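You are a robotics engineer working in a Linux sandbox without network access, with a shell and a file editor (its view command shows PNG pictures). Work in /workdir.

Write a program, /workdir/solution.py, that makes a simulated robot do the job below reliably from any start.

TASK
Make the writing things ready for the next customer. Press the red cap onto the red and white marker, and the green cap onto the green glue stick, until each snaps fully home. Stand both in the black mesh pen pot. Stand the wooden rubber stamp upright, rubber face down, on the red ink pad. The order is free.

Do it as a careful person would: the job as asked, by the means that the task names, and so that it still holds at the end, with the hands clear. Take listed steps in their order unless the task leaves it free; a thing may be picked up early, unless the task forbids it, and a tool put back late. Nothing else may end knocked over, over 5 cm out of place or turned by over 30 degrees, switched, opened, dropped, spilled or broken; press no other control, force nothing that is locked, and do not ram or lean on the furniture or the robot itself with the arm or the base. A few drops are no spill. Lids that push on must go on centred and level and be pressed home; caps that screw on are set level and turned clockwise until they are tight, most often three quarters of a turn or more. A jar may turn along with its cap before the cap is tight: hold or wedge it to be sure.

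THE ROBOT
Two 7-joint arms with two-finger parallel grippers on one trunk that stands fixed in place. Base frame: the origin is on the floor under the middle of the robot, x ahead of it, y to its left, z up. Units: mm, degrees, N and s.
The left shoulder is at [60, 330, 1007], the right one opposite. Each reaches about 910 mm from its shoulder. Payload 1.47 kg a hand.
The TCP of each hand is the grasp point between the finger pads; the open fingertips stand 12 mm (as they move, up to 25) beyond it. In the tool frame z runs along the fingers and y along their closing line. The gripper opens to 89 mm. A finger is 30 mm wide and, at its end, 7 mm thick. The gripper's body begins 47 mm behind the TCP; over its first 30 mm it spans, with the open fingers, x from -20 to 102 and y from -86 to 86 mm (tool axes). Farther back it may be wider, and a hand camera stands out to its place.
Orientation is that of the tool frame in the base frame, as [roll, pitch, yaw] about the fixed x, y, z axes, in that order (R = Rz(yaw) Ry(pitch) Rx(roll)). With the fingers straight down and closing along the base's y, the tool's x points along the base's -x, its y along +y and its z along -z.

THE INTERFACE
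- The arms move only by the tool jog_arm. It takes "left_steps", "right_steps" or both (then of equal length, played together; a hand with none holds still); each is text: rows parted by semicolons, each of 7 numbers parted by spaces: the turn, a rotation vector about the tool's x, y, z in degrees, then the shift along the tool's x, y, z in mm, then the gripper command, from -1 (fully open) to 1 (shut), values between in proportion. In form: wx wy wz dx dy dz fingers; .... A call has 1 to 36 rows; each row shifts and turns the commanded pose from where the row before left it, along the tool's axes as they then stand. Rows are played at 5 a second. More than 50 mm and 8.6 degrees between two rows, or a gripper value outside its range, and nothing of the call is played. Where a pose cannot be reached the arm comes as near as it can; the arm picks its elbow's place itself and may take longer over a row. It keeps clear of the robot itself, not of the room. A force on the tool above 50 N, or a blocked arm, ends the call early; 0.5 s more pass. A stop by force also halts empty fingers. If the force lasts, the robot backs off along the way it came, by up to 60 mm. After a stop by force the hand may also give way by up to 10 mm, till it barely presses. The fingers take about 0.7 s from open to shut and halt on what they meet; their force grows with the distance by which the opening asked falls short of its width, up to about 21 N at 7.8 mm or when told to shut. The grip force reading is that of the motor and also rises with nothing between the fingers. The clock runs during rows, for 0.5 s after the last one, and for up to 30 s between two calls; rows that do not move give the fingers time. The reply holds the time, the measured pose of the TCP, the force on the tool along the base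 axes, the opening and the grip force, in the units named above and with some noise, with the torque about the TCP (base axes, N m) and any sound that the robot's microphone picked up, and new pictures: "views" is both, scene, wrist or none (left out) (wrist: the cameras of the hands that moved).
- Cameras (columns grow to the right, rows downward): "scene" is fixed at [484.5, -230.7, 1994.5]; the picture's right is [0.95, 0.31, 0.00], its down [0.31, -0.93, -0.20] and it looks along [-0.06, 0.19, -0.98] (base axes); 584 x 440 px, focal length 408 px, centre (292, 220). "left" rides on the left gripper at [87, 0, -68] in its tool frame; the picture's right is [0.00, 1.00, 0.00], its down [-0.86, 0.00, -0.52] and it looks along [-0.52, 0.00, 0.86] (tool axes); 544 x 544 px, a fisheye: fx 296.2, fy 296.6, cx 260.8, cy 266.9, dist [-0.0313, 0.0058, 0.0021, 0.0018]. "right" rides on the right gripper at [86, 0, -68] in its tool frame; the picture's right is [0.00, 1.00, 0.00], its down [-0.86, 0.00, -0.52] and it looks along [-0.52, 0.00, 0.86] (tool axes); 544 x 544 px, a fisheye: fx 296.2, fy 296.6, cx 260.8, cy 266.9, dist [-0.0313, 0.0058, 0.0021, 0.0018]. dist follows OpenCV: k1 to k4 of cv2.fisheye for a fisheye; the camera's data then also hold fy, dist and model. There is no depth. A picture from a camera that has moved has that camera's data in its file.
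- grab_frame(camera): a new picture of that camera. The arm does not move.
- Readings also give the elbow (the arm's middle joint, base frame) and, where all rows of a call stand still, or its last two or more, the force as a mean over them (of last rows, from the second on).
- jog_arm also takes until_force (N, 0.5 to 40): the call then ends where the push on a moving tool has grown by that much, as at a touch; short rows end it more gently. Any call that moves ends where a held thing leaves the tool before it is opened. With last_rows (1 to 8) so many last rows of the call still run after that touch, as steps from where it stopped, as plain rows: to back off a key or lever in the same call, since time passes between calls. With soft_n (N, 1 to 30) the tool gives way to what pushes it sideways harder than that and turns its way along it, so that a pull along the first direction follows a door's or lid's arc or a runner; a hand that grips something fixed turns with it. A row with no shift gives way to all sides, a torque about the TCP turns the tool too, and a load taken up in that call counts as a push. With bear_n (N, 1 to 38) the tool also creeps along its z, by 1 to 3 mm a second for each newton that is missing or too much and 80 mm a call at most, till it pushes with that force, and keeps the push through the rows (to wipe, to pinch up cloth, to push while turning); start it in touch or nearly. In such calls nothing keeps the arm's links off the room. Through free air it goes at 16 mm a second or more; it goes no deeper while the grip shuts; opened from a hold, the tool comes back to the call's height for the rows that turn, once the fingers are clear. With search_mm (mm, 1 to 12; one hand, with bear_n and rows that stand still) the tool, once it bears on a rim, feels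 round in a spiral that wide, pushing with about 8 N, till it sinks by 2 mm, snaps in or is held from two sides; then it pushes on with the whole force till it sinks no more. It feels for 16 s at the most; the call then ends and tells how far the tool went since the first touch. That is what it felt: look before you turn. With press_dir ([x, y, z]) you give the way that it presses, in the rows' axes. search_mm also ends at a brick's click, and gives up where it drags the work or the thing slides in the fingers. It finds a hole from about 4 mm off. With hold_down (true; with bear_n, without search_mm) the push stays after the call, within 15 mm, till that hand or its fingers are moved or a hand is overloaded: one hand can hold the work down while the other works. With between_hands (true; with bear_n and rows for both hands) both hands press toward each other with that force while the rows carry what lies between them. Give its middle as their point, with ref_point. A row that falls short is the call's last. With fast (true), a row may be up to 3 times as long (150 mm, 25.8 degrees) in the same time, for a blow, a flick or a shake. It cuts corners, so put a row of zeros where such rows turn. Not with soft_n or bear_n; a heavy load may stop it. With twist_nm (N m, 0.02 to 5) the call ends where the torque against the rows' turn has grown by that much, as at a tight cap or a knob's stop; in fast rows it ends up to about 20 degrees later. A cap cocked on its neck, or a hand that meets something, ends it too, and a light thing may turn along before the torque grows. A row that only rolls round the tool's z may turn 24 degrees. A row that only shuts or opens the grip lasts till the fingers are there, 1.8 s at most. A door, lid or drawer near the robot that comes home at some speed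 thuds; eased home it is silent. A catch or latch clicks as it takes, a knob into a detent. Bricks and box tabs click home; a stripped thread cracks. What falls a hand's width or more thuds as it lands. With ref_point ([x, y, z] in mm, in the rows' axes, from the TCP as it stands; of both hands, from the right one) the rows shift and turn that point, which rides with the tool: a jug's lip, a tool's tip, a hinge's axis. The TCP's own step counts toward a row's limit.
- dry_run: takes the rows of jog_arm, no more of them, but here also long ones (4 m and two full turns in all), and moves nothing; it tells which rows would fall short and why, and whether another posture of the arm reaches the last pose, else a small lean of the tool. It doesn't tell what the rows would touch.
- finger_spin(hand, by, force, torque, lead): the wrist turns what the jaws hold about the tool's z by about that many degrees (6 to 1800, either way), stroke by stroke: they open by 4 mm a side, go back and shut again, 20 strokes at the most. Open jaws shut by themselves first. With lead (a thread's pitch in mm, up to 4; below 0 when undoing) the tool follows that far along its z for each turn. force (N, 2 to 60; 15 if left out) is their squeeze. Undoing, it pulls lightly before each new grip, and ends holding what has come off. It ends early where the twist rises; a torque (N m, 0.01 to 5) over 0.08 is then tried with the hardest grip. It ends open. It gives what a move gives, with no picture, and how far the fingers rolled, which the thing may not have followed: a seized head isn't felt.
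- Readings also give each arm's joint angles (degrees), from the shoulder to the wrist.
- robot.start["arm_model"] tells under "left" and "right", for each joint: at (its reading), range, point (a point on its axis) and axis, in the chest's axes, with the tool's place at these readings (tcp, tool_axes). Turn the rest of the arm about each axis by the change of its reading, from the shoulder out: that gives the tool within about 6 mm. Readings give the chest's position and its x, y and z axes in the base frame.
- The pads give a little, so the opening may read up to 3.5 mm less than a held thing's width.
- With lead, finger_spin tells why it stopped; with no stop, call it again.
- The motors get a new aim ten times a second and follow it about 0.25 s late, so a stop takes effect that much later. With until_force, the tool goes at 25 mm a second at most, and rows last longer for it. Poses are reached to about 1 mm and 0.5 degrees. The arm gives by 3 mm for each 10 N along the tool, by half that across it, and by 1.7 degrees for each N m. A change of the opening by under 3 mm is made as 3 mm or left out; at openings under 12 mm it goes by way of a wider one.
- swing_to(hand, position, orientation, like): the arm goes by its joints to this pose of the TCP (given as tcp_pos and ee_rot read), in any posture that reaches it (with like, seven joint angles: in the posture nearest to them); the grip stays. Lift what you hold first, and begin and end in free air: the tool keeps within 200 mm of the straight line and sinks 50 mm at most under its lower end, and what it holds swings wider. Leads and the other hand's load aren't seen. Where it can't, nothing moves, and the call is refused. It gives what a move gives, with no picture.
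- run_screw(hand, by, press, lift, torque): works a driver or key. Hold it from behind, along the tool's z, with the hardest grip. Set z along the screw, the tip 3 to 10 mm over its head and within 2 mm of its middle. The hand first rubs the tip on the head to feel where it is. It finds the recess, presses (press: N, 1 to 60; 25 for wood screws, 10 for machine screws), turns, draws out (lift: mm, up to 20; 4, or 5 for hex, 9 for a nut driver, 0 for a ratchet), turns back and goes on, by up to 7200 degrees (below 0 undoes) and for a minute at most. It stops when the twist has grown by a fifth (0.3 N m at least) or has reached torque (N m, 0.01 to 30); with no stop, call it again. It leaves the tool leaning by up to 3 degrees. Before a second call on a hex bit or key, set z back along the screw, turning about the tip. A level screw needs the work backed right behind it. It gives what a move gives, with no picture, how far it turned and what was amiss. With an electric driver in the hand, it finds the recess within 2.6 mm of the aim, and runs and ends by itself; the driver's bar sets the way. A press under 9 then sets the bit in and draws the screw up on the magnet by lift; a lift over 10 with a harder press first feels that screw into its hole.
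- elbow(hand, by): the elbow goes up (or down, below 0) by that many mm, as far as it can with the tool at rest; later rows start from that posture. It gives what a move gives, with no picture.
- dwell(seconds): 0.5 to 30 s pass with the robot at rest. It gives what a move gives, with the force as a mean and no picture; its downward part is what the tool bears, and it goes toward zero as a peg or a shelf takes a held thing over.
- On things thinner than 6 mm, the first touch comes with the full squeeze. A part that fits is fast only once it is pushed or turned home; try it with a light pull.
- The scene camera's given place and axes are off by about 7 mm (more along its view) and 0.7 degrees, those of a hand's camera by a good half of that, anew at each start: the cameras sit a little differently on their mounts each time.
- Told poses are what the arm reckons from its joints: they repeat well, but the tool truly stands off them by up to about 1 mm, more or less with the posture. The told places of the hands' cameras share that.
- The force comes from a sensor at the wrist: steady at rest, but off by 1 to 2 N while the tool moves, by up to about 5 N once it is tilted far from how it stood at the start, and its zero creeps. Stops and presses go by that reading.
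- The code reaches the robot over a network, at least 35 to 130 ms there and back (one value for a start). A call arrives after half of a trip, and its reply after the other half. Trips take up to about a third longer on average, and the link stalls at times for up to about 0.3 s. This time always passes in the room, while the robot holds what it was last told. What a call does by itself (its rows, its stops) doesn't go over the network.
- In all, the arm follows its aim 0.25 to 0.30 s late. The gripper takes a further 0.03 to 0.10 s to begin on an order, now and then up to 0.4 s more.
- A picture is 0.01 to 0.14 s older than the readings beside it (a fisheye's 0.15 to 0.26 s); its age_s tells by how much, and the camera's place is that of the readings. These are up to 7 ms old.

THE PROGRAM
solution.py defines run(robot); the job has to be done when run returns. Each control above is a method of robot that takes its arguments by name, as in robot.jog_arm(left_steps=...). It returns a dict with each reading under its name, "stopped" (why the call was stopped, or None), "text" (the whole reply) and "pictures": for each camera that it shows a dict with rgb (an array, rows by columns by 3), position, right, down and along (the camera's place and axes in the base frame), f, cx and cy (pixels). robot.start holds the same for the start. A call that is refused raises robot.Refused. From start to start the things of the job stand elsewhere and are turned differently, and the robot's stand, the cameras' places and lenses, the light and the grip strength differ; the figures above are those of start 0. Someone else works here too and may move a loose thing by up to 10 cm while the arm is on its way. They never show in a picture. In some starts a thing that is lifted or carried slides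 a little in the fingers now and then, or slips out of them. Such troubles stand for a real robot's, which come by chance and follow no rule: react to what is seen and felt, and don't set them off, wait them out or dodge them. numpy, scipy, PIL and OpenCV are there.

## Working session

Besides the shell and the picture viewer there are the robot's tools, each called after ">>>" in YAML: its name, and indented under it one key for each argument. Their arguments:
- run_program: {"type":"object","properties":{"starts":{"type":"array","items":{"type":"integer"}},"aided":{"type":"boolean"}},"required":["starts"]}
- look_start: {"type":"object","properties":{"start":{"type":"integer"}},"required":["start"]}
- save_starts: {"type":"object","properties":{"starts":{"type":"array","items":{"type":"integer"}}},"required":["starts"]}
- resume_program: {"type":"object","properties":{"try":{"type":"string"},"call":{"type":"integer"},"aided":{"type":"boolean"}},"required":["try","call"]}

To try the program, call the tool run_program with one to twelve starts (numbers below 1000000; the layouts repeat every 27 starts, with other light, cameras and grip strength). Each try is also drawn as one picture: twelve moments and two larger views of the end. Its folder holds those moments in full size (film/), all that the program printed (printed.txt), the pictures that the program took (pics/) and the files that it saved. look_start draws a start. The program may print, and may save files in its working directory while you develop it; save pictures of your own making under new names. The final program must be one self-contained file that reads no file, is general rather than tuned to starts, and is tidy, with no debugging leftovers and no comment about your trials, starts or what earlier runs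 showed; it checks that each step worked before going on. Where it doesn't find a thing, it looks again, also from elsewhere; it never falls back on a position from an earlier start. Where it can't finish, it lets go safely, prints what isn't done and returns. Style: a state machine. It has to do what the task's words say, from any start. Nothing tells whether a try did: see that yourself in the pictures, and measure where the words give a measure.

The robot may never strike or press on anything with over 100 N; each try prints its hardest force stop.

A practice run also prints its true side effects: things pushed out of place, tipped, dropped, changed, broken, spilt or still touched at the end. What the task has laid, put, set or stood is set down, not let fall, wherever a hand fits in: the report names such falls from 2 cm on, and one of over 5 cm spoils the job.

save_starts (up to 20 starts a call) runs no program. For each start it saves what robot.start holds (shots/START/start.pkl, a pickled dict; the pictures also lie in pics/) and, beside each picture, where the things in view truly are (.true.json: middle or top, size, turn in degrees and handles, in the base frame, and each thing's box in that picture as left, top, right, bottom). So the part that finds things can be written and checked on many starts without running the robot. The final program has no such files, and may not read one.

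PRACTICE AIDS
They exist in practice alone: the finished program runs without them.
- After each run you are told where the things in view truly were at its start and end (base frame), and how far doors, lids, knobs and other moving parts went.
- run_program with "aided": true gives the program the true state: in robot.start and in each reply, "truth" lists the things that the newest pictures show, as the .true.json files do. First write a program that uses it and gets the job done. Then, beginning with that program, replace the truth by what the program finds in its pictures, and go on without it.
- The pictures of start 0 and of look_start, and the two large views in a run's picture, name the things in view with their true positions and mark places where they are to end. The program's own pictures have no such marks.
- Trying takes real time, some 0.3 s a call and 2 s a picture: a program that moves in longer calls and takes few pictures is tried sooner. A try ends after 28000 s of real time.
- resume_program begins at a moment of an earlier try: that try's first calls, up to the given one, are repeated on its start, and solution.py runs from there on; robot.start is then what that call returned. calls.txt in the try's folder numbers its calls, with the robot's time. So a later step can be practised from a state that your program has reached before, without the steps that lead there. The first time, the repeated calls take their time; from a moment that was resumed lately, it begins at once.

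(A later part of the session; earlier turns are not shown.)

>>> run_program:
  starts: [28,29,30,31,32,33,34,35,36,37,38,39]

```text
start 28: the program ran to its end; ended at 491 s after 302 calls; force stops 0; side effects: none; picture: runs/016_start28/film.png
truly, at the start (base frame, mm): marker middle [487.0, 100.0, 919.0], turned -90.0 degrees; pen pot middle [596.0, -46.0, 959.0], turned -99.0 degrees; glue stick middle [572.0, -255.0, 954.0], turned 0.0 degrees; rubber stamp middle [895.0, -261.0, 949.0], turned -129.0 degrees; ink pad middle [767.0, -82.0, 917.0], turned 92.0 degrees; marker cap middle [470.0, 200.0, 932.0], turned -90.0 degrees; glue stick cap middle [480.0, -250.0, 925.0], turned -90.0 degrees; scribbled gift card middle [695.0, 130.0, 910.0], turned -102.0 degrees; bell plunger middle [710.0, -410.0, 966.0], slid to -0.0 (shut 0.0, open 4.0)
truly, at the end (base frame, mm): marker middle [577.0, -55.0, 977.0], turned 82.0 degrees; pen pot middle [596.0, -46.0, 959.0], turned -99.0 degrees; glue stick middle [605.0, -41.0, 958.0], turned 20.0 degrees; rubber stamp middle [766.0, -82.0, 963.0], turned -84.0 degrees; ink pad middle [767.0, -82.0, 917.0], turned 92.0 degrees; box lid middle [725.0, 410.0, 1005.0], turned -86.0 degrees; bell plunger middle [710.0, -410.0, 966.0], slid to -0.0 (shut 0.0, open 4.0); gift box middle [725.0, 410.0, 958.0], turned -86.0 degrees; desk bell middle [710.0, -410.0, 933.0], turned -90.0 degrees
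truly, parts that move: bell plunger slides from 0 (shut) to 4 (open) mm: -0 at the start, -0 to -0 on the way, -0 at the end; toy car front wheels turns from 0 (shut) to 360 (open) degrees: -0 at the start, -0 to -0 on the way, -0 at the end; ink pad lid turns from 0 (shut) to 150 (open) degrees: 150 at the start, 150 to 150 on the way, 150 at the end; top right unit drawer slides from 0 (shut) to 475 (open) mm: 0 at the start, 0 to 0 on the way, 0 at the end; spray bottle trigger turns from 0 (shut) to 20 (open) degrees: -0 at the start, -0 to -0 on the way, -0 at the end; candy scale tare button slides from 0 (shut) to 2 (open) mm: -0 at the start, -0 to -0 on the way, -0 at the end; second right unit drawer slides from 0 (shut) to 475 (open) mm: 0 at the start, 0 to 0 on the way, 0 at the end; toy car rear wheels turns from 0 (shut) to 360 (open) degrees: -0 at the start, -0 to -0 on the way, -0 at the end
Starting over from a fresh look: the left arm stopped: stopped in row 16 (left hand): the held thing left the tool; the commanded pose is now the measured one.
The writing things are ready.

start 29: the program ran to its end; ended at 1250 s after 736 calls; force stops 0; side effects: none; picture: runs/016_start29/film.png
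truly, at the start (base frame, mm): marker middle [698.0, 222.0, 919.0], turned -135.0 degrees; pen pot middle [588.0, 78.0, 959.0], turned -177.0 degrees; glue stick middle [475.0, -106.0, 954.0], turned -167.0 degrees; rubber stamp middle [793.0, -409.0, 949.0], turned 138.0 degrees; ink pad middle [710.0, -62.0, 917.0], turned -11.0 degrees; bell plunger middle [495.0, -297.0, 966.0], slid to -0.0 (shut 0.0, open 4.0); desk bell middle [495.0, -297.0, 933.0], turned -135.0 degrees; glue stick cap middle [445.0, -21.0, 925.0], turned -135.0 degrees
truly, at the end (base frame, mm): marker middle [571.0, 86.0, 977.0], turned 104.0 degrees; pen pot middle [589.0, 77.0, 959.0], turned -177.0 degrees; glue stick middle [598.0, 72.0, 958.0], turned -146.0 degrees; rubber stamp middle [711.0, -62.0, 963.0], turned -15.0 degrees; ink pad middle [710.0, -62.0, 917.0], turned -11.0 degrees; bell plunger middle [495.0, -297.0, 966.0], slid to -0.0 (shut 0.0, open 4.0); tumbler middle [580.0, -396.0, 956.0], turned -135.0 degrees; desk bell middle [495.0, -297.0, 933.0], turned -135.0 degrees; sponge middle [670.0, -481.0, 926.0]; marker cap middle [571.0, 86.0, 1027.0], turned 178.0 degrees
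truly, parts that move: bell plunger slides from 0 (shut) to 4 (open) mm: -0 at the start, -0 to -0 on the way, -0 at the end; ink pad lid turns from 0 (shut) to 150 (open) degrees: 150 at the start, 150 to 150 on the way, 150 at the end; spray bottle trigger turns from 0 (shut) to 20 (open) degrees: -0 at the start, -0 to -0 on the way, -0 at the end; top right unit drawer slides from 0 (shut) to 475 (open) mm: 0 at the start, 0 to 0 on the way, 0 at the end
Starting over from a fresh look: the right arm stopped: stopped in row 4 (right hand): the held thing left the tool; the commanded pose is now the measured one.
Starting over from a fresh look: the hand met something on its way to the stamp.
Starting over from a fresh look: the hand met something on its way to the stamp.
Starting over from a fresh look: the hand met something on its way to the stamp.
Starting over from a fresh look: the hand met something on its way to the stamp.
Starting over from a fresh look: the hand met something on its way to the stamp.
Starting over from a fresh look: the hand met something on its way to the stamp.
Starting over from a fresh look: the right arm stopped: stopped in row 6 (right hand): the held thing left the tool; the commanded pose is now the measured one.
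Starting over from a fresh look: the left arm fell short.
The writing things are ready.

start 30: the program ran to its end; ended at 413 s after 254 calls; force stops 0; side effects: none; picture: runs/016_start30/film.png
truly, at the start (base frame, mm): marker middle [437.0, 150.0, 919.0], turned -90.0 degrees; pen pot middle [525.0, -227.0, 959.0], turned 111.0 degrees; glue stick middle [532.0, -113.0, 954.0], turned -160.0 degrees; rubber stamp middle [550.0, -49.0, 949.0], turned 150.0 degrees; ink pad middle [578.0, 41.0, 917.0], turned -5.0 degrees; glue stick cap middle [430.0, -200.0, 925.0], turned -90.0 degrees; marker cap middle [420.0, 250.0, 932.0], turned -90.0 degrees; ink pad lid middle [585.0, 113.0, 936.0], turned to 150.0 degrees (shut 0.0, open 150.0); scribbled gift card middle [645.0, 180.0, 910.0], turned -102.0 degrees; receipt card middle [655.0, -160.0, 910.0], turned -94.0 degrees
truly, at the end (base frame, mm): marker middle [508.0, -237.0, 977.0], turned 104.0 degrees; pen pot middle [525.0, -227.0, 959.0], turned 111.0 degrees; glue stick middle [532.0, -222.0, 958.0], turned -157.0 degrees; rubber stamp middle [579.0, 40.0, 963.0], turned 173.0 degrees; ink pad middle [578.0, 41.0, 917.0], turned -5.0 degrees; marker cap middle [508.0, -237.0, 1027.0], turned -139.0 degrees; glue stick cap middle [532.0, -222.0, 996.0], turned -100.0 degrees; box lid middle [675.0, 460.0, 1005.0], turned -86.0 degrees; bell plunger middle [660.0, -360.0, 966.0], slid to -0.0 (shut 0.0, open 4.0); gift box middle [675.0, 460.0, 958.0], turned -86.0 degrees; desk bell middle [660.0, -360.0, 933.0], turned -90.0 degrees; gift card middle [640.0, 310.0, 910.0], turned -88.0 degrees
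truly, parts that move: ink pad lid turns from 0 (shut) to 150 (open) degrees: 150 at the start, 150 to 150 on the way, 150 at the end; bell plunger slides from 0 (shut) to 4 (open) mm: -0 at the start, -0 to -0 on the way, -0 at the end; candy scale tare button slides from 0 (shut) to 2 (open) mm: -0 at the start, -0 to -0 on the way, -0 at the end; toy car front wheels turns from 0 (shut) to 360 (open) degrees: -0 at the start, -0 to -0 on the way, -0 at the end
The writing things are ready.

start 31: the program ran to its end; ended at 404 s after 249 calls; force stops 0; side effects: none; picture: runs/016_start31/film.png
truly, at the start (base frame, mm): marker middle [437.0, 150.0, 919.0], turned -90.0 degrees; pen pot middle [389.0, 17.0, 959.0], turned 150.0 degrees; glue stick middle [427.0, -281.0, 954.0], turned -106.0 degrees; rubber stamp middle [917.0, -190.0, 949.0], turned 37.0 degrees; ink pad middle [571.0, -20.0, 917.0], turned -81.0 degrees; glue stick cap middle [430.0, -200.0, 925.0], turned -90.0 degrees; marker cap middle [420.0, 250.0, 932.0], turned -90.0 degrees; receipt card middle [655.0, -160.0, 910.0], turned -94.0 degrees; ink pad lid middle [642.0, -9.0, 936.0], turned to 150.0 degrees (shut 0.0, open 150.0); bell plunger middle [660.0, -360.0, 966.0], slid to -0.0 (shut 0.0, open 4.0)
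truly, at the end (base frame, mm): marker middle [371.0, 5.0, 977.0], turned -82.0 degrees; pen pot middle [389.0, 17.0, 959.0], turned 151.0 degrees; glue stick middle [399.0, 21.0, 958.0], turned -83.0 degrees; rubber stamp middle [572.0, -21.0, 963.0], turned 88.0 degrees; ink pad middle [571.0, -20.0, 917.0], turned -82.0 degrees; box lid middle [675.0, 460.0, 1005.0], turned -86.0 degrees; bell plunger middle [660.0, -360.0, 966.0], slid to -0.0 (shut 0.0, open 4.0); gift box middle [675.0, 460.0, 958.0], turned -86.0 degrees; desk bell middle [660.0, -360.0, 933.0], turned -90.0 degrees; gift card middle [640.0, 310.0, 910.0], turned -88.0 degrees
truly, parts that move: ink pad lid turns from 0 (shut) to 150 (open) degrees: 150 at the start, 150 to 150 on the way, 150 at the end; bell plunger slides from 0 (shut) to 4 (open) mm: -0 at the start, -0 to -0 on the way, -0 at the end; candy scale tare button slides from 0 (shut) to 2 (open) mm: -0 at the start, -0 to -0 on the way, -0 at the end; toy car front wheels turns from 0 (shut) to 360 (open) degrees: -0 at the start, -0 to -0 on the way, -0 at the end; spray bottle trigger turns from 0 (shut) to 20 (open) degrees: -0 at the start, -0 to -0 on the way, -0 at the end
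The writing things are ready.

start 32: the program ran to its end; ended at 412 s after 253 calls; force stops 0; side effects: none; picture: runs/016_start32/film.png
truly, at the start (base frame, mm): marker middle [437.0, 200.0, 919.0], turned -90.0 degrees; pen pot middle [546.0, 81.0, 959.0], turned -138.0 degrees; glue stick middle [477.0, -224.0, 954.0], turned -138.0 degrees; rubber stamp middle [870.0, -194.0, 949.0], turned -155.0 degrees; ink pad middle [565.0, -189.0, 917.0], turned 3.0 degrees; glue stick cap middle [430.0, -150.0, 925.0], turned -90.0 degrees; marker cap middle [420.0, 300.0, 932.0], turned -90.0 degrees; ink pad lid middle [561.0, -117.0, 936.0], turned to 150.0 degrees (shut 0.0, open 150.0); scribbled gift card middle [645.0, 230.0, 910.0], turned -102.0 degrees; bell plunger middle [660.0, -310.0, 966.0], slid to -0.0 (shut 0.0, open 4.0); receipt card middle [655.0, -110.0, 910.0], turned -94.0 degrees; desk bell middle [660.0, -310.0, 933.0], turned -90.0 degrees
truly, at the end (base frame, mm): marker middle [558.0, 100.0, 977.0], turned 75.0 degrees; pen pot middle [546.0, 81.0, 959.0], turned -138.0 degrees; glue stick middle [542.0, 79.0, 958.0], turned -127.0 degrees; rubber stamp middle [564.0, -189.0, 963.0], turned -164.0 degrees; ink pad middle [565.0, -189.0, 917.0], turned 3.0 degrees; box lid middle [675.0, 510.0, 1005.0], turned -86.0 degrees; bell plunger middle [660.0, -310.0, 966.0], slid to -0.0 (shut 0.0, open 4.0); gift box middle [675.0, 510.0, 958.0], turned -86.0 degrees; gift card middle [640.0, 360.0, 910.0], turned -88.0 degrees; marker cap middle [558.0, 100.0, 1027.0], turned -103.0 degrees; desk bell middle [660.0, -310.0, 933.0], turned -90.0 degrees
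truly, parts that move: ink pad lid turns from 0 (shut) to 150 (open) degrees: 150 at the start, 150 to 150 on the way, 150 at the end; bell plunger slides from 0 (shut) to 4 (open) mm: -0 at the start, -0 to -0 on the way, -0 at the end; candy scale tare button slides from 0 (shut) to 2 (open) mm: -0 at the start, -0 to -0 on the way, -0 at the end; spray bottle trigger turns from 0 (shut) to 20 (open) degrees: -0 at the start, -0 to -0 on the way, -0 at the end; top right unit drawer slides from 0 (shut) to 475 (open) mm: 0 at the start, 0 to 0 on the way, 0 at the end
The writing things are ready.

start 33: the program ran to its end; ended at 411 s after 245 calls; force stops 0; side effects: none; picture: runs/016_start33/film.png
truly, at the start (base frame, mm): marker middle [437.0, 200.0, 919.0], turned -90.0 degrees; pen pot middle [387.0, 49.0, 959.0], turned -34.0 degrees; glue stick middle [550.0, -238.0, 954.0], turned 25.0 degrees; rubber stamp middle [570.0, -77.0, 949.0], turned 106.0 degrees; ink pad middle [679.0, -7.0, 917.0], turned 78.0 degrees; marker cap middle [420.0, 300.0, 932.0], turned -90.0 degrees; glue stick cap middle [430.0, -150.0, 925.0], turned -90.0 degrees; ink pad lid middle [608.0, 7.0, 936.0], turned to 150.0 degrees (shut 0.0, open 150.0); scribbled gift card middle [645.0, 230.0, 910.0], turned -102.0 degrees
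truly, at the end (base frame, mm): marker middle [369.0, 39.0, 977.0], turned 55.0 degrees; pen pot middle [387.0, 49.0, 959.0], turned -34.0 degrees; glue stick middle [394.0, 53.0, 958.0], turned 48.0 degrees; rubber stamp middle [680.0, -6.0, 963.0], turned 77.0 degrees; ink pad middle [679.0, -7.0, 917.0], turned 78.0 degrees; box lid middle [675.0, 510.0, 1005.0], turned -86.0 degrees; bell plunger middle [660.0, -310.0, 966.0], slid to -0.0 (shut 0.0, open 4.0); gift box middle [675.0, 510.0, 958.0], turned -86.0 degrees; gift card middle [640.0, 360.0, 910.0], turned -88.0 degrees; desk bell middle [660.0, -310.0, 933.0], turned -90.0 degrees
truly, parts that move: ink pad lid turns from 0 (shut) to 150 (open) degrees: 150 at the start, 150 to 150 on the way, 150 at the end; bell plunger slides from 0 (shut) to 4 (open) mm: -0 at the start, -0 to -0 on the way, -0 at the end; candy scale tare button slides from 0 (shut) to 2 (open) mm: -0 at the start, -0 to -0 on the way, -0 at the end; top right unit drawer slides from 0 (shut) to 475 (open) mm: 0 at the start, 0 to 0 on the way, 0 at the end; spray bottle trigger turns from 0 (shut) to 20 (open) degrees: -0 at the start, -0 to -0 on the way, -0 at the end
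The writing things are ready.

start 34: the program ran to its end; ended at 480 s after 285 calls; force stops 0; side effects: none; picture: runs/016_start34/film.png
truly, at the start (base frame, mm): marker middle [698.0, 222.0, 919.0], turned -135.0 degrees; pen pot middle [525.0, -93.0, 959.0], turned 136.0 degrees; glue stick middle [702.0, 46.0, 954.0], turned -153.0 degrees; rubber stamp middle [723.0, -262.0, 949.0], turned 90.0 degrees; ink pad middle [645.0, -27.0, 917.0], turned -85.0 degrees; glue stick cap middle [445.0, -21.0, 925.0], turned -135.0 degrees; bell plunger middle [495.0, -297.0, 966.0], slid to -0.0 (shut 0.0, open 4.0); desk bell middle [495.0, -297.0, 933.0], turned -135.0 degrees
truly, at the end (base frame, mm): marker middle [508.0, -103.0, 977.0], turned -118.0 degrees; pen pot middle [525.0, -93.0, 959.0], turned 136.0 degrees; glue stick middle [534.0, -88.0, 958.0], turned -153.0 degrees; rubber stamp middle [646.0, -27.0, 963.0], turned 96.0 degrees; ink pad middle [645.0, -27.0, 917.0], turned -85.0 degrees; bell plunger middle [495.0, -297.0, 966.0], slid to -0.0 (shut 0.0, open 4.0); tumbler middle [580.0, -396.0, 956.0], turned -135.0 degrees; desk bell middle [495.0, -297.0, 933.0], turned -135.0 degrees; marker cap middle [508.0, -103.0, 1027.0], turned -174.0 degrees; sponge middle [693.0, -467.0, 926.0]; glue stick cap middle [534.0, -88.0, 996.0], turned -179.0 degrees
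truly, parts that move: bell plunger slides from 0 (shut) to 4 (open) mm: -0 at the start, -0 to -0 on the way, -0 at the end; ink pad lid turns from 0 (shut) to 150 (open) degrees: 150 at the start, 150 to 150 on the way, 150 at the end; spray bottle trigger turns from 0 (shut) to 20 (open) degrees: -0 at the start, -0 to -0 on the way, -0 at the end; top right unit drawer slides from 0 (shut) to 475 (open) mm: 0 at the start, 0 to 0 on the way, 0 at the end
The writing things are ready.

start 35: the program ran to its end; ended at 493 s after 293 calls; force stops 0; side effects: none; picture: runs/016_start35/film.png
truly, at the start (base frame, mm): marker middle [437.0, 200.0, 919.0], turned -90.0 degrees; pen pot middle [401.0, -65.0, 959.0], turned 118.0 degrees; glue stick middle [554.0, -32.0, 954.0], turned 2.0 degrees; rubber stamp middle [777.0, 33.0, 949.0], turned -116.0 degrees; ink pad middle [670.0, -20.0, 917.0], turned -8.0 degrees; glue stick cap middle [430.0, -150.0, 925.0], turned -90.0 degrees; marker cap middle [420.0, 300.0, 932.0], turned -90.0 degrees; bell plunger middle [660.0, -310.0, 966.0], slid to -0.0 (shut 0.0, open 4.0); scribbled gift card middle [645.0, 230.0, 910.0], turned -102.0 degrees; receipt card middle [655.0, -110.0, 910.0], turned -94.0 degrees
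truly, at the end (base frame, mm): marker middle [460.0, -104.0, 977.0], turned 98.0 degrees; pen pot middle [477.0, -95.0, 959.0], turned 117.0 degrees; glue stick middle [487.0, -90.0, 958.0], turned 0.0 degrees; rubber stamp middle [669.0, -22.0, 963.0], turned 176.0 degrees; ink pad middle [670.0, -20.0, 917.0], turned -8.0 degrees; box lid middle [675.0, 510.0, 1005.0], turned -86.0 degrees; marker cap middle [460.0, -104.0, 1027.0], turned -122.0 degrees; bell plunger middle [660.0, -310.0, 966.0], slid to -0.0 (shut 0.0, open 4.0); gift box middle [675.0, 510.0, 958.0], turned -86.0 degrees; gift card middle [640.0, 360.0, 910.0], turned -88.0 degrees; desk bell middle [660.0, -310.0, 933.0], turned -90.0 degrees; glue stick cap middle [487.0, -90.0, 996.0], turned -147.0 degrees
truly, parts that move: bell plunger slides from 0 (shut) to 4 (open) mm: -0 at the start, -0 to -0 on the way, -0 at the end; ink pad lid turns from 0 (shut) to 150 (open) degrees: 150 at the start, 150 to 150 on the way, 150 at the end; candy scale tare button slides from 0 (shut) to 2 (open) mm: -0 at the start, -0 to -0 on the way, -0 at the end; top right unit drawer slides from 0 (shut) to 475 (open) mm: 0 at the start, 0 to 0 on the way, 0 at the end; toy car front wheels turns from 0 (shut) to 360 (open) degrees: -0 at the start, -0 to -0 on the way, -0 at the end
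Starting over from a fresh look: the pen pot seems to have been moved.
The writing things are ready.

start 36: the program ran to its end; ended at 409 s after 249 calls; force stops 0; side effects: none; picture: runs/016_start36/film.png
truly, at the start (base frame, mm): marker middle [698.0, 151.0, 919.0], turned -135.0 degrees; pen pot middle [583.0, 62.0, 959.0], turned -50.0 degrees; glue stick middle [535.0, -190.0, 954.0], turned 64.0 degrees; rubber stamp middle [795.0, -392.0, 949.0], turned -154.0 degrees; ink pad middle [730.0, -71.0, 917.0], turned 13.0 degrees; glue stick cap middle [445.0, -92.0, 925.0], turned -135.0 degrees; bell plunger middle [495.0, -368.0, 966.0], slid to -0.0 (shut 0.0, open 4.0); desk bell middle [495.0, -368.0, 933.0], turned -135.0 degrees; receipt card middle [633.0, -223.0, 910.0], turned -139.0 degrees
truly, at the end (base frame, mm): marker middle [567.0, 72.0, 978.0], turned 72.0 degrees; pen pot middle [584.0, 61.0, 959.0], turned -51.0 degrees; glue stick middle [592.0, 57.0, 958.0], turned 83.0 degrees; rubber stamp middle [730.0, -72.0, 963.0], turned -157.0 degrees; ink pad middle [730.0, -71.0, 917.0], turned 13.0 degrees; bell plunger middle [495.0, -368.0, 966.0], slid to -0.0 (shut 0.0, open 4.0); desk bell middle [495.0, -368.0, 933.0], turned -135.0 degrees; tumbler middle [580.0, -467.0, 956.0], turned -135.0 degrees
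truly, parts that move: bell plunger slides from 0 (shut) to 4 (open) mm: -0 at the start, -0 to -0 on the way, -0 at the end; ink pad lid turns from 0 (shut) to 150 (open) degrees: 150 at the start, 150 to 150 on the way, 150 at the end; top right unit drawer slides from 0 (shut) to 475 (open) mm: 0 at the start, 0 to 0 on the way, 0 at the end; second right unit drawer slides from 0 (shut) to 475 (open) mm: 0 at the start, 0 to 0 on the way, 0 at the end
The writing things are ready.

start 37: the program ran to its end; ended at 405 s after 254 calls; force stops 0; side effects: none; picture: runs/016_start37/film.png
truly, at the start (base frame, mm): marker middle [487.0, 150.0, 919.0], turned -90.0 degrees; pen pot middle [533.0, -36.0, 959.0], turned -77.0 degrees; glue stick middle [429.0, 70.0, 954.0], turned 82.0 degrees; rubber stamp middle [781.0, 0.0, 949.0], turned -79.0 degrees; ink pad middle [667.0, 48.0, 917.0], turned 94.0 degrees; marker cap middle [470.0, 250.0, 932.0], turned -90.0 degrees; glue stick cap middle [480.0, -200.0, 925.0], turned -90.0 degrees; ink pad lid middle [595.0, 43.0, 936.0], turned to 150.0 degrees (shut 0.0, open 150.0)
truly, at the end (base frame, mm): marker middle [554.0, -23.0, 977.0], turned 175.0 degrees; pen pot middle [533.0, -36.0, 959.0], turned -77.0 degrees; glue stick middle [529.0, -39.0, 958.0], turned 67.0 degrees; rubber stamp middle [668.0, 48.0, 963.0], turned -87.0 degrees; ink pad middle [667.0, 48.0, 917.0], turned 94.0 degrees; box lid middle [725.0, 460.0, 1005.0], turned -86.0 degrees; bell plunger middle [710.0, -360.0, 966.0], slid to -0.0 (shut 0.0, open 4.0); gift box middle [725.0, 460.0, 958.0], turned -86.0 degrees
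truly, parts that move: ink pad lid turns from 0 (shut) to 150 (open) degrees: 150 at the start, 150 to 150 on the way, 150 at the end; bell plunger slides from 0 (shut) to 4 (open) mm: -0 at the start, -0 to -0 on the way, -0 at the end; candy scale tare button slides from 0 (shut) to 2 (open) mm: -0 at the start, -0 to -0 on the way, -0 at the end; top right unit drawer slides from 0 (shut) to 475 (open) mm: 0 at the start, 0 to 0 on the way, 0 at the end
The writing things are ready.

start 38: the program ran to its end; ended at 448 s after 280 calls; force stops 0; side effects: none; picture: runs/016_start38/film.png
truly, at the start (base frame, mm): marker middle [437.0, 100.0, 919.0], turned -90.0 degrees; pen pot middle [379.0, 16.0, 959.0], turned -18.0 degrees; glue stick middle [549.0, -367.0, 954.0], turned -137.0 degrees; rubber stamp middle [798.0, -256.0, 949.0], turned 145.0 degrees; ink pad middle [582.0, -75.0, 917.0], turned 175.0 degrees; marker cap middle [420.0, 200.0, 932.0], turned -90.0 degrees; glue stick cap middle [430.0, -250.0, 925.0], turned -90.0 degrees; ink pad lid middle [576.0, -147.0, 936.0], turned to 150.0 degrees (shut 0.0, open 150.0); scribbled gift card middle [645.0, 130.0, 910.0], turned -102.0 degrees; gift card middle [640.0, 260.0, 910.0], turned -88.0 degrees
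truly, at the end (base frame, mm): marker middle [362.0, 6.0, 977.0], turned -53.0 degrees; pen pot middle [379.0, 16.0, 959.0], turned -18.0 degrees; glue stick middle [387.0, 20.0, 958.0], turned -100.0 degrees; rubber stamp middle [583.0, -75.0, 963.0], turned 165.0 degrees; ink pad middle [582.0, -75.0, 917.0], turned 175.0 degrees; box lid middle [675.0, 410.0, 1005.0], turned -86.0 degrees; bell plunger middle [660.0, -410.0, 966.0], slid to -0.0 (shut 0.0, open 4.0); gift box middle [675.0, 410.0, 958.0], turned -86.0 degrees; desk bell middle [660.0, -410.0, 933.0], turned -90.0 degrees; gift card middle [640.0, 260.0, 910.0], turned -88.0 degrees
truly, parts that move: ink pad lid turns from 0 (shut) to 150 (open) degrees: 150 at the start, 150 to 150 on the way, 150 at the end; bell plunger slides from 0 (shut) to 4 (open) mm: -0 at the start, -0 to -0 on the way, -0 at the end; toy car front wheels turns from 0 (shut) to 360 (open) degrees: -0 at the start, -0 to -0 on the way, -0 at the end; candy scale tare button slides from 0 (shut) to 2 (open) mm: -0 at the start, -0 to -0 on the way, -0 at the end; top right unit drawer slides from 0 (shut) to 475 (open) mm: 0 at the start, 0 to 0 on the way, 0 at the end
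The writing things are ready.

start 39: the program ran to its end; ended at 422 s after 251 calls; force stops 0; side effects: none; picture: runs/016_start39/film.png
truly, at the start (base frame, mm): marker middle [487.0, 200.0, 919.0], turned -90.0 degrees; pen pot middle [540.0, 108.0, 959.0], turned 108.0 degrees; glue stick middle [419.0, -189.0, 954.0], turned -57.0 degrees; rubber stamp middle [711.0, -218.0, 949.0], turned 64.0 degrees; ink pad middle [681.0, 7.0, 917.0], turned -119.0 degrees; marker cap middle [470.0, 300.0, 932.0], turned -90.0 degrees; glue stick cap middle [480.0, -150.0, 925.0], turned -90.0 degrees
truly, at the end (base frame, mm): marker middle [522.0, 119.0, 977.0], turned -136.0 degrees; pen pot middle [540.0, 108.0, 959.0], turned 108.0 degrees; glue stick middle [548.0, 105.0, 958.0], turned -26.0 degrees; rubber stamp middle [681.0, 7.0, 963.0], turned 68.0 degrees; ink pad middle [681.0, 7.0, 917.0], turned -119.0 degrees; marker cap middle [522.0, 119.0, 1027.0], turned -166.0 degrees; box lid middle [725.0, 510.0, 1005.0], turned -86.0 degrees; bell plunger middle [710.0, -310.0, 966.0], slid to -0.0 (shut 0.0, open 4.0); glue stick cap middle [548.0, 105.0, 996.0], turned -155.0 degrees
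truly, parts that move: bell plunger slides from 0 (shut) to 4 (open) mm: -0 at the start, -0 to -0 on the way, -0 at the end; ink pad lid turns from 0 (shut) to 150 (open) degrees: 150 at the start, 150 to 150 on the way, 150 at the end; candy scale tare button slides from 0 (shut) to 2 (open) mm: -0 at the start, -0 to -0 on the way, -0 at the end; top right unit drawer slides from 0 (shut) to 475 (open) mm: 0 at the start, 0 to 0 on the way, 0 at the end; second right unit drawer slides from 0 (shut) to 475 (open) mm: 0 at the start, 0 to 0 on the way, 0 at the end
The writing things are ready.
```

```bash
cd /workdir; ls; wc -l src/*.py; cat runs/016_start29/out.txt | cut -c1-220 | head -300
```

```text
base.py
build.sh
c0.txt
c1.txt
cal012.pkl
cand
dcam.py
dev.py
dev_list.py
devtail.py
edit.py
exp1.py
exp2.py
exp3.py
exp4.py
exp5.py
exp6.py
exp7.py
exp8.py
feats.pkl
find1.txt
logs.py
mont.py
o1
o2
pics
runs
sets.py
shots
solution.py
src
start0
t.py
t_cand.py
t_cov.py
t_feat.py
t_find.py
t_gate.py
t_plan.py
t_search.py
truecal.pkl
truecal.py
v
  305 src/a_motion.py
  234 src/b_shapes.py
  341 src/c_sight.py
  291 src/d_room.py
  484 src/e_job.py
 1655 total
SURVEY t=0 left ([ 287.4  141.8 1286.6] az=-180 tilt=0)
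   pic 0 left
   pic 1 left
   pic 2 left
   pic 3 left
   pic 4 right
   pic 5 right
   pic 6 right
   pic 7 right
   options [[0.88]]
   found 0.88 <pen pot mid=[589.3  78.3 959. ] lean=0 dir=2>
   options [[0.72]]
   found 0.72 <ink pad mid=[709.5 -62.9 917. ] lean=0 dir=-11>
   options [[0.75]]
   found 0.75 <stamp mid=[ 786.6 -410.1  949. ] lean=0 dir=137>
   camera [0.5 1.4 4.7] [-42. -22.   7.] 0.56
   camera [ 1.6 -0.5  6.6] [ 16.  33. -41.] 0.59
   options [[0.89, 0.77]]
   found 0.89 <red cap mid=[756.4 304.1 932.5] lean=0 dir=2>
   found 0.77 <marker mid=[696.7 221.3 919. ] lean=90 dir=134>
   options [[0.88, 0.88]]
   found 0.88 <green cap mid=[445.2 -21.1 925.5] lean=0 dir=1>
   found 0.88 <glue stick mid=[ 474.4 -105.9  954.5] lean=0 dir=-1>
CHOOSE t=56 left ([ 400.  430. 1250.] az=15 tilt=31)
   plan cost=12 right stamp->ink pad upend=False take=([ 785.8 -407.7  982. ] az=-6 tilt=24) put=([705.  -64.4 996. ] az=22 tilt=24) 1
TAKE t=56 right ([ 400. -430. 1250.] az=-15 tilt=31)
   pic 8 right
   pic 9 right
   refit stamp 0.91 [ 1.8 -1.   0. ]
   pic 10 right
CARRY t=107 right ([ 787.5 -408.7 1032. ] az=-6 tilt=24)
PRINT Starting over from a fresh look: the right arm stopped: stopped in row 4 (right hand): the held thing left the tool; the commanded pose is now the measured one.
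RECOVER t=108 right ([ 776.5 -357.8 1049.8] az=-2 tilt=24)
SURVEY t=112 right ([ 776.5 -357.8 1100. ] az=-2 tilt=24)
   pic 11 left
   pic 12 left
   pic 13 left
   pic 14 left
   pic 15 right
   pic 16 right
   pic 17 right
   pic 18 right
   options [[0.92]]
   found 0.92 <pen pot mid=[588.   77.7 959. ] lean=0 dir=4>
   options [[0.74]]
   found 0.74 <ink pad mid=[709.7 -62.2 917. ] lean=0 dir=-11>
   options [[0.56]]
   found 0.56 <stamp mid=[1010.5   63.9  949. ] lean=0 dir=44>
   camera [0.6 1.5 4.6] [-37. -30.  -0.] 0.64
   camera [ 1.8 -0.6  6.3] [ 20.  27. -46.] 0.60
   options [[0.9, 0.85]]
   found 0.90 <red cap mid=[755.4 304.4 932.5] lean=0 dir=7>
   found 0.85 <marker mid=[696.  221.7 919. ] lean=90 dir=135>
   options [[0.88, 0.89]]
   found 0.88 <green cap mid=[445.1 -20.9 925.5] lean=0 dir=-4>
   found 0.89 <glue stick mid=[ 474.2 -105.4  954.5] lean=0 dir=1>
CHOOSE t=158 right ([ 400. -430. 1250.] az=-15 tilt=31)
   plan cost=4 left green cap->glue stick upend=False take=([445.1 -20.9 944. ] az=-42 tilt=0) put=([ 474.2 -105.4 1021.5] az=-46 tilt=0) 1
TAKE t=158 left ([ 400.  430. 1250.] az=15 tilt=31)
   pic 19 left
   pic 20 left
   refit green cap 0.98 [0.1 0.1 0. ]
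   pic 21 left
CARRY t=194 left ([445.2 -20.8 994. ] az=-42 tilt=0)
   pic 22 left
   change green cap 0.00 24.30
   refit glue stick 0.91 [ 0.4 -0.1  0. ]
SET_DOWN t=201 left ([ 474.3 -105.1 1055.5] az=-46 tilt=0)
   touch False 0.00 [-0.1  0.4  0.3]
SEAT t=205 left ([ 474.3 -105.1 1022. ] az=-46 tilt=0)
   seat 24.80
   seat 24.80
PRESS t=217 left ([ 474.6 -105.5  990. ] az=44 tilt=0)
   cap top 1.50 [-0.3  0.3  0.8]
   pressed snap 0.00 [-1.2  2.1 16.4]
CHOOSE t=232 left ([ 474.6 -105.5 1053.5] az=44 tilt=0)
   plan cost=20 left capped glue stick->pen pot upend=False take=([ 472.9 -103.7 1010.7] az=-46 tilt=12) put=([ 591.5   75.5 1014.7] az=-26 tilt=12) 1
TAKE t=232 left ([ 474.6 -105.5 1053.5] az=44 tilt=0)
   pic 23 left
   pic 24 left
   refit capped glue stick 0.96 [0.6 0.5 0. ]
   pic 25 left
CARRY t=255 left ([ 473.5 -103.2 1060.7] az=-46 tilt=12)
   pic 26 left
   change capped glue stick 0.00 24.00
   refit pen pot 0.98 [ 1.3 -0.6  0. ]
SET_DOWN t=262 left ([ 593.5   74.6 1130.6] az=-26 tilt=12)
   touch True 0.00 [-0.6  0.6  0.9]
   pic 27 left
   refit capped glue stick 0.97 [ 2.  -1.8  0. ]
CHOOSE t=275 left ([ 593.5   74.6 1064.6] az=-26 tilt=12)
   plan cost=62 left marker->None upend=True take=([690.6 227.2 936.7] az=-45 tilt=60) put=([461.6  -1.6 981.3] az=-98 tilt=-30) 1
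TAKE t=275 left ([ 593.5   74.6 1064.6] az=-26 tilt=12)
   pic 28 left
   pic 29 left
   refit marker 0.98 [1.1 0.3 0. ]
   pic 30 left
CARRY t=296 left ([691.6 227.5 986.7] az=-45 tilt=60)
   pic 31 left
   change marker 0.00 17.60
SET_DOWN t=306 left ([ 461.6   -1.5 1012.3] az=-98 tilt=-30)
   touch True 0.93 [ 0.4 -0.1  0.3]
   pic 32 left
   refit marker 0.99 [-0.2 -0.   0. ]
CHOOSE t=316 left ([ 461.6   -1.5 1100. ] az=-98 tilt=0)
   plan cost=10 left red cap->marker upend=False take=([752.9 304.5 951.7] az=-2 tilt=12) put=([ 461.8   17.5 1053.2] az=-38 tilt=12) 1
TAKE t=316 left ([ 461.6   -1.5 1100. ] az=-98 tilt=0)
   pic 33 left
   pic 34 left
   refit red cap 0.96 [ 0.9 -0.2  0. ]
   pic 35 left
CARRY t=338 left ([ 753.8  304.3 1001.7] az=-2 tilt=12)
   pic 36 left
   change red cap 0.00 17.30
   refit marker 0.96 [-1.1 -0.6  0. ]
SET_DOWN t=346 left ([ 461.3   16.4 1101. ] az=-38 tilt=12)
   touch False 0.00 [-0.6  0.5  0.4]
SEAT t=351 left ([ 461.3   16.4 1053.5] az=-38 tilt=12)
   seat 17.90
   seat 17.90
PRESS t=363 left ([ 462.7   15.3 1014. ] az=-128 tilt=0)
   cap top 1.40 [-0.2  0.2  0.6]
   pressed snap -0.10 [-1.1  1.1 22.7]
CHOOSE t=380 left ([ 462.7   15.3 1091.5] az=-128 tilt=0)
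   plan cost=7 left capped marker->pen pot upend=False take=([ 462.7   15.3 1039. ] az=-38 tilt=0) put=([ 569.9   88.4 1043. ] az=-25 tilt=0) 1
TAKE t=380 left ([ 462.7   15.3 1091.5] az=-128 tilt=0)
   pic 37 left
   pic 38 left
   refit capped marker 0.99 [1.4 0.2 0. ]
   pic 39 left
CARRY t=402 left ([ 464.1   15.5 1090. ] az=-38 tilt=0)
   pic 40 left
   change capped marker 0.00 17.30
   refit pen pot 1.00 [ 0.8 -0.6  0. ]
SET_DOWN t=409 left ([ 570.2   88.  1159.8] az=-25 tilt=0)
   touch True 0.00 [-0.2  0.3  0.6]
   pic 41 left
   refit capped marker 0.99 [-0.2 -1.2  0. ]
CHOOSE t=422 left ([ 570.2   88.  1094. ] az=-25 tilt=0)
SURVEY t=422 left ([ 570.2   88.  1094. ] az=-25 tilt=0)
   pic 42 left
   pic 43 left
   pic 44 left
   pic 45 left
   pic 46 right
   pic 47 right
   pic 48 right
   pic 49 right
   options [[0.84]]
   found 0.84 <pen pot mid=[588.2  77.2 959. ] lean=0 dir=-1>
   options [[0.74]]
   found 0.74 <ink pad mid=[709.4 -62.1 917. ] lean=0 dir=-11>
   options [[0.61]]
   found 0.61 <stamp mid=[ 748.2 -447.7  925.4] lean=88 dir=-127>
   camera [1.3 1.4 4.2] [-43. -36.  12.] 0.71
   camera [ 1.8 -0.6  6.3] [ 18.  29. -42.] 0.60
   options [[0.97]]
   found 0.97 <capped marker mid=[569.9  86.1 981.5] lean=0 dir=4>
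   options [[0.82]]
   found 0.82 <capped glue stick mid=[596.9  72.  962.5] lean=0 dir=3>
CHOOSE t=468 left ([ 400.  430. 1250.] az=15 tilt=31)
   plan cost=89 right stamp->None upend=True take=([ 731.8 -470.4  939.6] az=54 tilt=45) put=([ 545.8 -184.9  978.6] az=-42 tilt=-43) 1
TAKE t=468 right ([ 400. -430. 1250.] az=-15 tilt=31)
   pic 50 right
   pic 51 right
   refit stamp 0.63 [-0.5 -2.1  0. ]
PRINT Starting over from a fresh look: the hand met something on its way to the stamp.
RECOVER t=499 right ([ 731.5 -472.6  948.4] az=55 tilt=45)
SURVEY t=504 right ([ 731.5 -472.6 1100. ] az=55 tilt=45)
   pic 52 left
   pic 53 left
   pic 54 left
   pic 55 left
   pic 56 right
   pic 57 right
   pic 58 right
   pic 59 right
   options [[0.88]]
   found 0.88 <pen pot mid=[587.9  77.  959. ] lean=0 dir=0>
   options [[0.75]]
   found 0.75 <ink pad mid=[709.2 -62.2 917. ] lean=0 dir=-11>
   options [[0.58]]
   found 0.58 <stamp mid=[ 747.3 -449.8  925.4] lean=88 dir=-129>
   camera [1.3 1.4 4.2] [-42. -38.   6.] 0.71
   camera [ 1.7 -0.7  5.5] [ 14.  30. -44.] 0.62
   options [[0.98]]
   found 0.98 <capped marker mid=[570.   86.5 981.5] lean=0 dir=-10>
   options [[0.85]]
   found 0.85 <capped glue stick mid=[597.   72.1 962.5] lean=0 dir=4>
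CHOOSE t=550 right ([ 400. -430. 1250.] az=-15 tilt=31)
   plan cost=99 right stamp->None upend=True take=([ 731.8 -470.8  937.1] az=54 tilt=60) put=([ 546.5 -178.2  977.4] az=-12 tilt=-28) 1
TAKE t=550 right ([ 400. -430. 1250.] az=-15 tilt=31)
   pic 60 right
   pic 61 right
   refit stamp 0.54 [-0.1 -0.7  0. ]
PRINT Starting over from a fresh look: the hand met something on its way to the stamp.
RECOVER t=574 right ([ 732.2 -471.9  945.6] az=55 tilt=60)
SURVEY t=579 right ([ 732.2 -471.9 1100. ] az=55 tilt=60)
   pic 62 left
   pic 63 left
   pic 64 left
   pic 65 left
   pic 66 right
   pic 67 right
   pic 68 right
   pic 69 right
   options [[0.89]]
   found 0.89 <pen pot mid=[587.8  76.9 959. ] lean=0 dir=6>
   options [[0.76]]
   found 0.76 <ink pad mid=[709.1 -62.3 917. ] lean=0 dir=-11>
   options [[0.55]]
   found 0.55 <stamp mid=[ 748.1 -448.1  925.4] lean=88 dir=-126>
   camera [1.3 1.4 4.2] [-39. -40.  -3.] 0.71
   camera [ 1.6 -0.7  5.4] [ 17.  38. -45.] 0.63
   options [[0.94]]
   found 0.94 <capped marker mid=[569.7  86.6 981.5] lean=0 dir=10>
   options [[0.83]]
   found 0.83 <capped glue stick mid=[596.6  72.4 962.5] lean=0 dir=6>
CHOOSE t=626 right ([ 400. -430. 1250.] az=-15 tilt=31)
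   plan cost=94 right stamp->None upend=True take=([ 732.2 -470.6  939.6] az=55 tilt=45) put=([ 608.9 -354.8  978.6] az=86 tilt=-43) 1
TAKE t=626 right ([ 400. -430. 1250.] az=-15 tilt=31)
   pic 70 right
   pic 71 right
   refit stamp 0.66 [-0.5 -2.   0. ]
PRINT Starting over from a fresh look: the hand met something on its way to the stamp.
RECOVER t=650 right ([ 732.  -472.8  946.4] az=55 tilt=45)
SURVEY t=655 right ([ 732.  -472.8 1100. ] az=55 tilt=45)
   pic 72 left
   pic 73 left
   pic 74 left
   pic 75 left
   pic 76 right
   pic 77 right
   pic 78 right
   pic 79 right
   options [[0.84]]
   found 0.84 <pen pot mid=[588.2  77.5 959. ] lean=0 dir=-10>
   options [[0.74]]
   found 0.74 <ink pad mid=[709.6 -61.8 917. ] lean=0 dir=-11>
   options [[0.63]]
   found 0.63 <stamp mid=[ 748.7 -447.8  925.4] lean=88 dir=-126>
   camera [1.3 1.4 4.2] [-41. -41.  12.] 0.71
   camera [ 1.6 -0.7  5.4] [ 16.  34. -44.] 0.63
   options [[0.97]]
   found 0.97 <capped marker mid=[569.7  86.2 981.5] lean=0 dir=-10>
   options [[0.83]]
   found 0.83 <capped glue stick mid=[596.8  72.3 962.5] lean=0 dir=0>
CHOOSE t=701 right ([ 400. -430. 1250.] az=-15 tilt=31)
   plan cost=96 right stamp->None upend=True take=([ 732.3 -470.2  937.1] az=54 tilt=60) put=([ 614.  -359.1  977.4] az=56 tilt=-28) 1
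TAKE t=701 right ([ 400. -430. 1250.] az=-15 tilt=31)
   pic 80 right
   pic 81 right
   refit stamp 0.55 [-0.3 -1.1  0. ]
PRINT Starting over from a fresh look: the hand met something on its way to the stamp.
RECOVER t=724 right ([ 732.2 -471.5  945.1] az=55 tilt=60)
SURVEY t=729 right ([ 732.2 -471.5 1100. ] az=55 tilt=60)
   pic 82 left
   pic 83 left
   pic 84 left
   pic 85 left
   pic 86 right
   pic 87 right
   pic 88 right
   pic 89 right
   options [[0.88]]
   found 0.88 <pen pot mid=[587.8  77.  959. ] lean=0 dir=0>
   options [[0.75]]
   found 0.75 <ink pad mid=[709.2 -62.1 917. ] lean=0 dir=-11>
   options [[0.57]]
   found 0.57 <stamp mid=[ 747.3 -450.6  925.4] lean=88 dir=-129>
   camera [1.3 1.4 4.2] [-46. -39.   4.] 0.71
   camera [ 1.6 -0.7  5.4] [ 13.  29. -45.] 0.63
   options [[0.98]]
   found 0.98 <capped marker mid=[569.7  86.5 981.5] lean=0 dir=-6>
   options [[0.84]]
   found 0.84 <capped glue stick mid=[596.8  72.  962.5] lean=0 dir=2>
CHOOSE t=776 right ([ 400. -430. 1250.] az=-15 tilt=31)
   plan cost=98 right stamp->None upend=True take=([ 729.8 -472.8  939.6] az=52 tilt=45) put=([ 526.2 -167.1  978.6] az=138 tilt=-43) 1
TAKE t=776 right ([ 400. -430. 1250.] az=-15 tilt=31)
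   pic 90 right
   pic 91 right
   refit stamp 0.59 [0.7 0.9 0. ]
PRINT Starting over from a fresh look: the hand met something on its way to the stamp.
RECOVER t=800 right ([ 731.7 -472.8  945.6] az=55 tilt=45)
SURVEY t=805 right ([ 731.7 -472.8 1100. ] az=55 tilt=45)
   pic 92 left
   pic 93 left
   pic 94 left
   pic 95 left
   pic 96 right
   pic 97 right
   pic 98 right
   pic 99 right
   options [[0.9]]
   found 0.90 <pen pot mid=[587.9  76.9 959. ] lean=0 dir=6>
   options [[0.76]]
   found 0.76 <ink pad mid=[709.2 -62.5 917. ] lean=0 dir=-11>
   options [[0.55]]
   found 0.55 <stamp mid=[ 748.2 -448.2  925.4] lean=88 dir=-126>
   camera [1.3 1.4 4.2] [-37. -41.  -0.] 0.71
```

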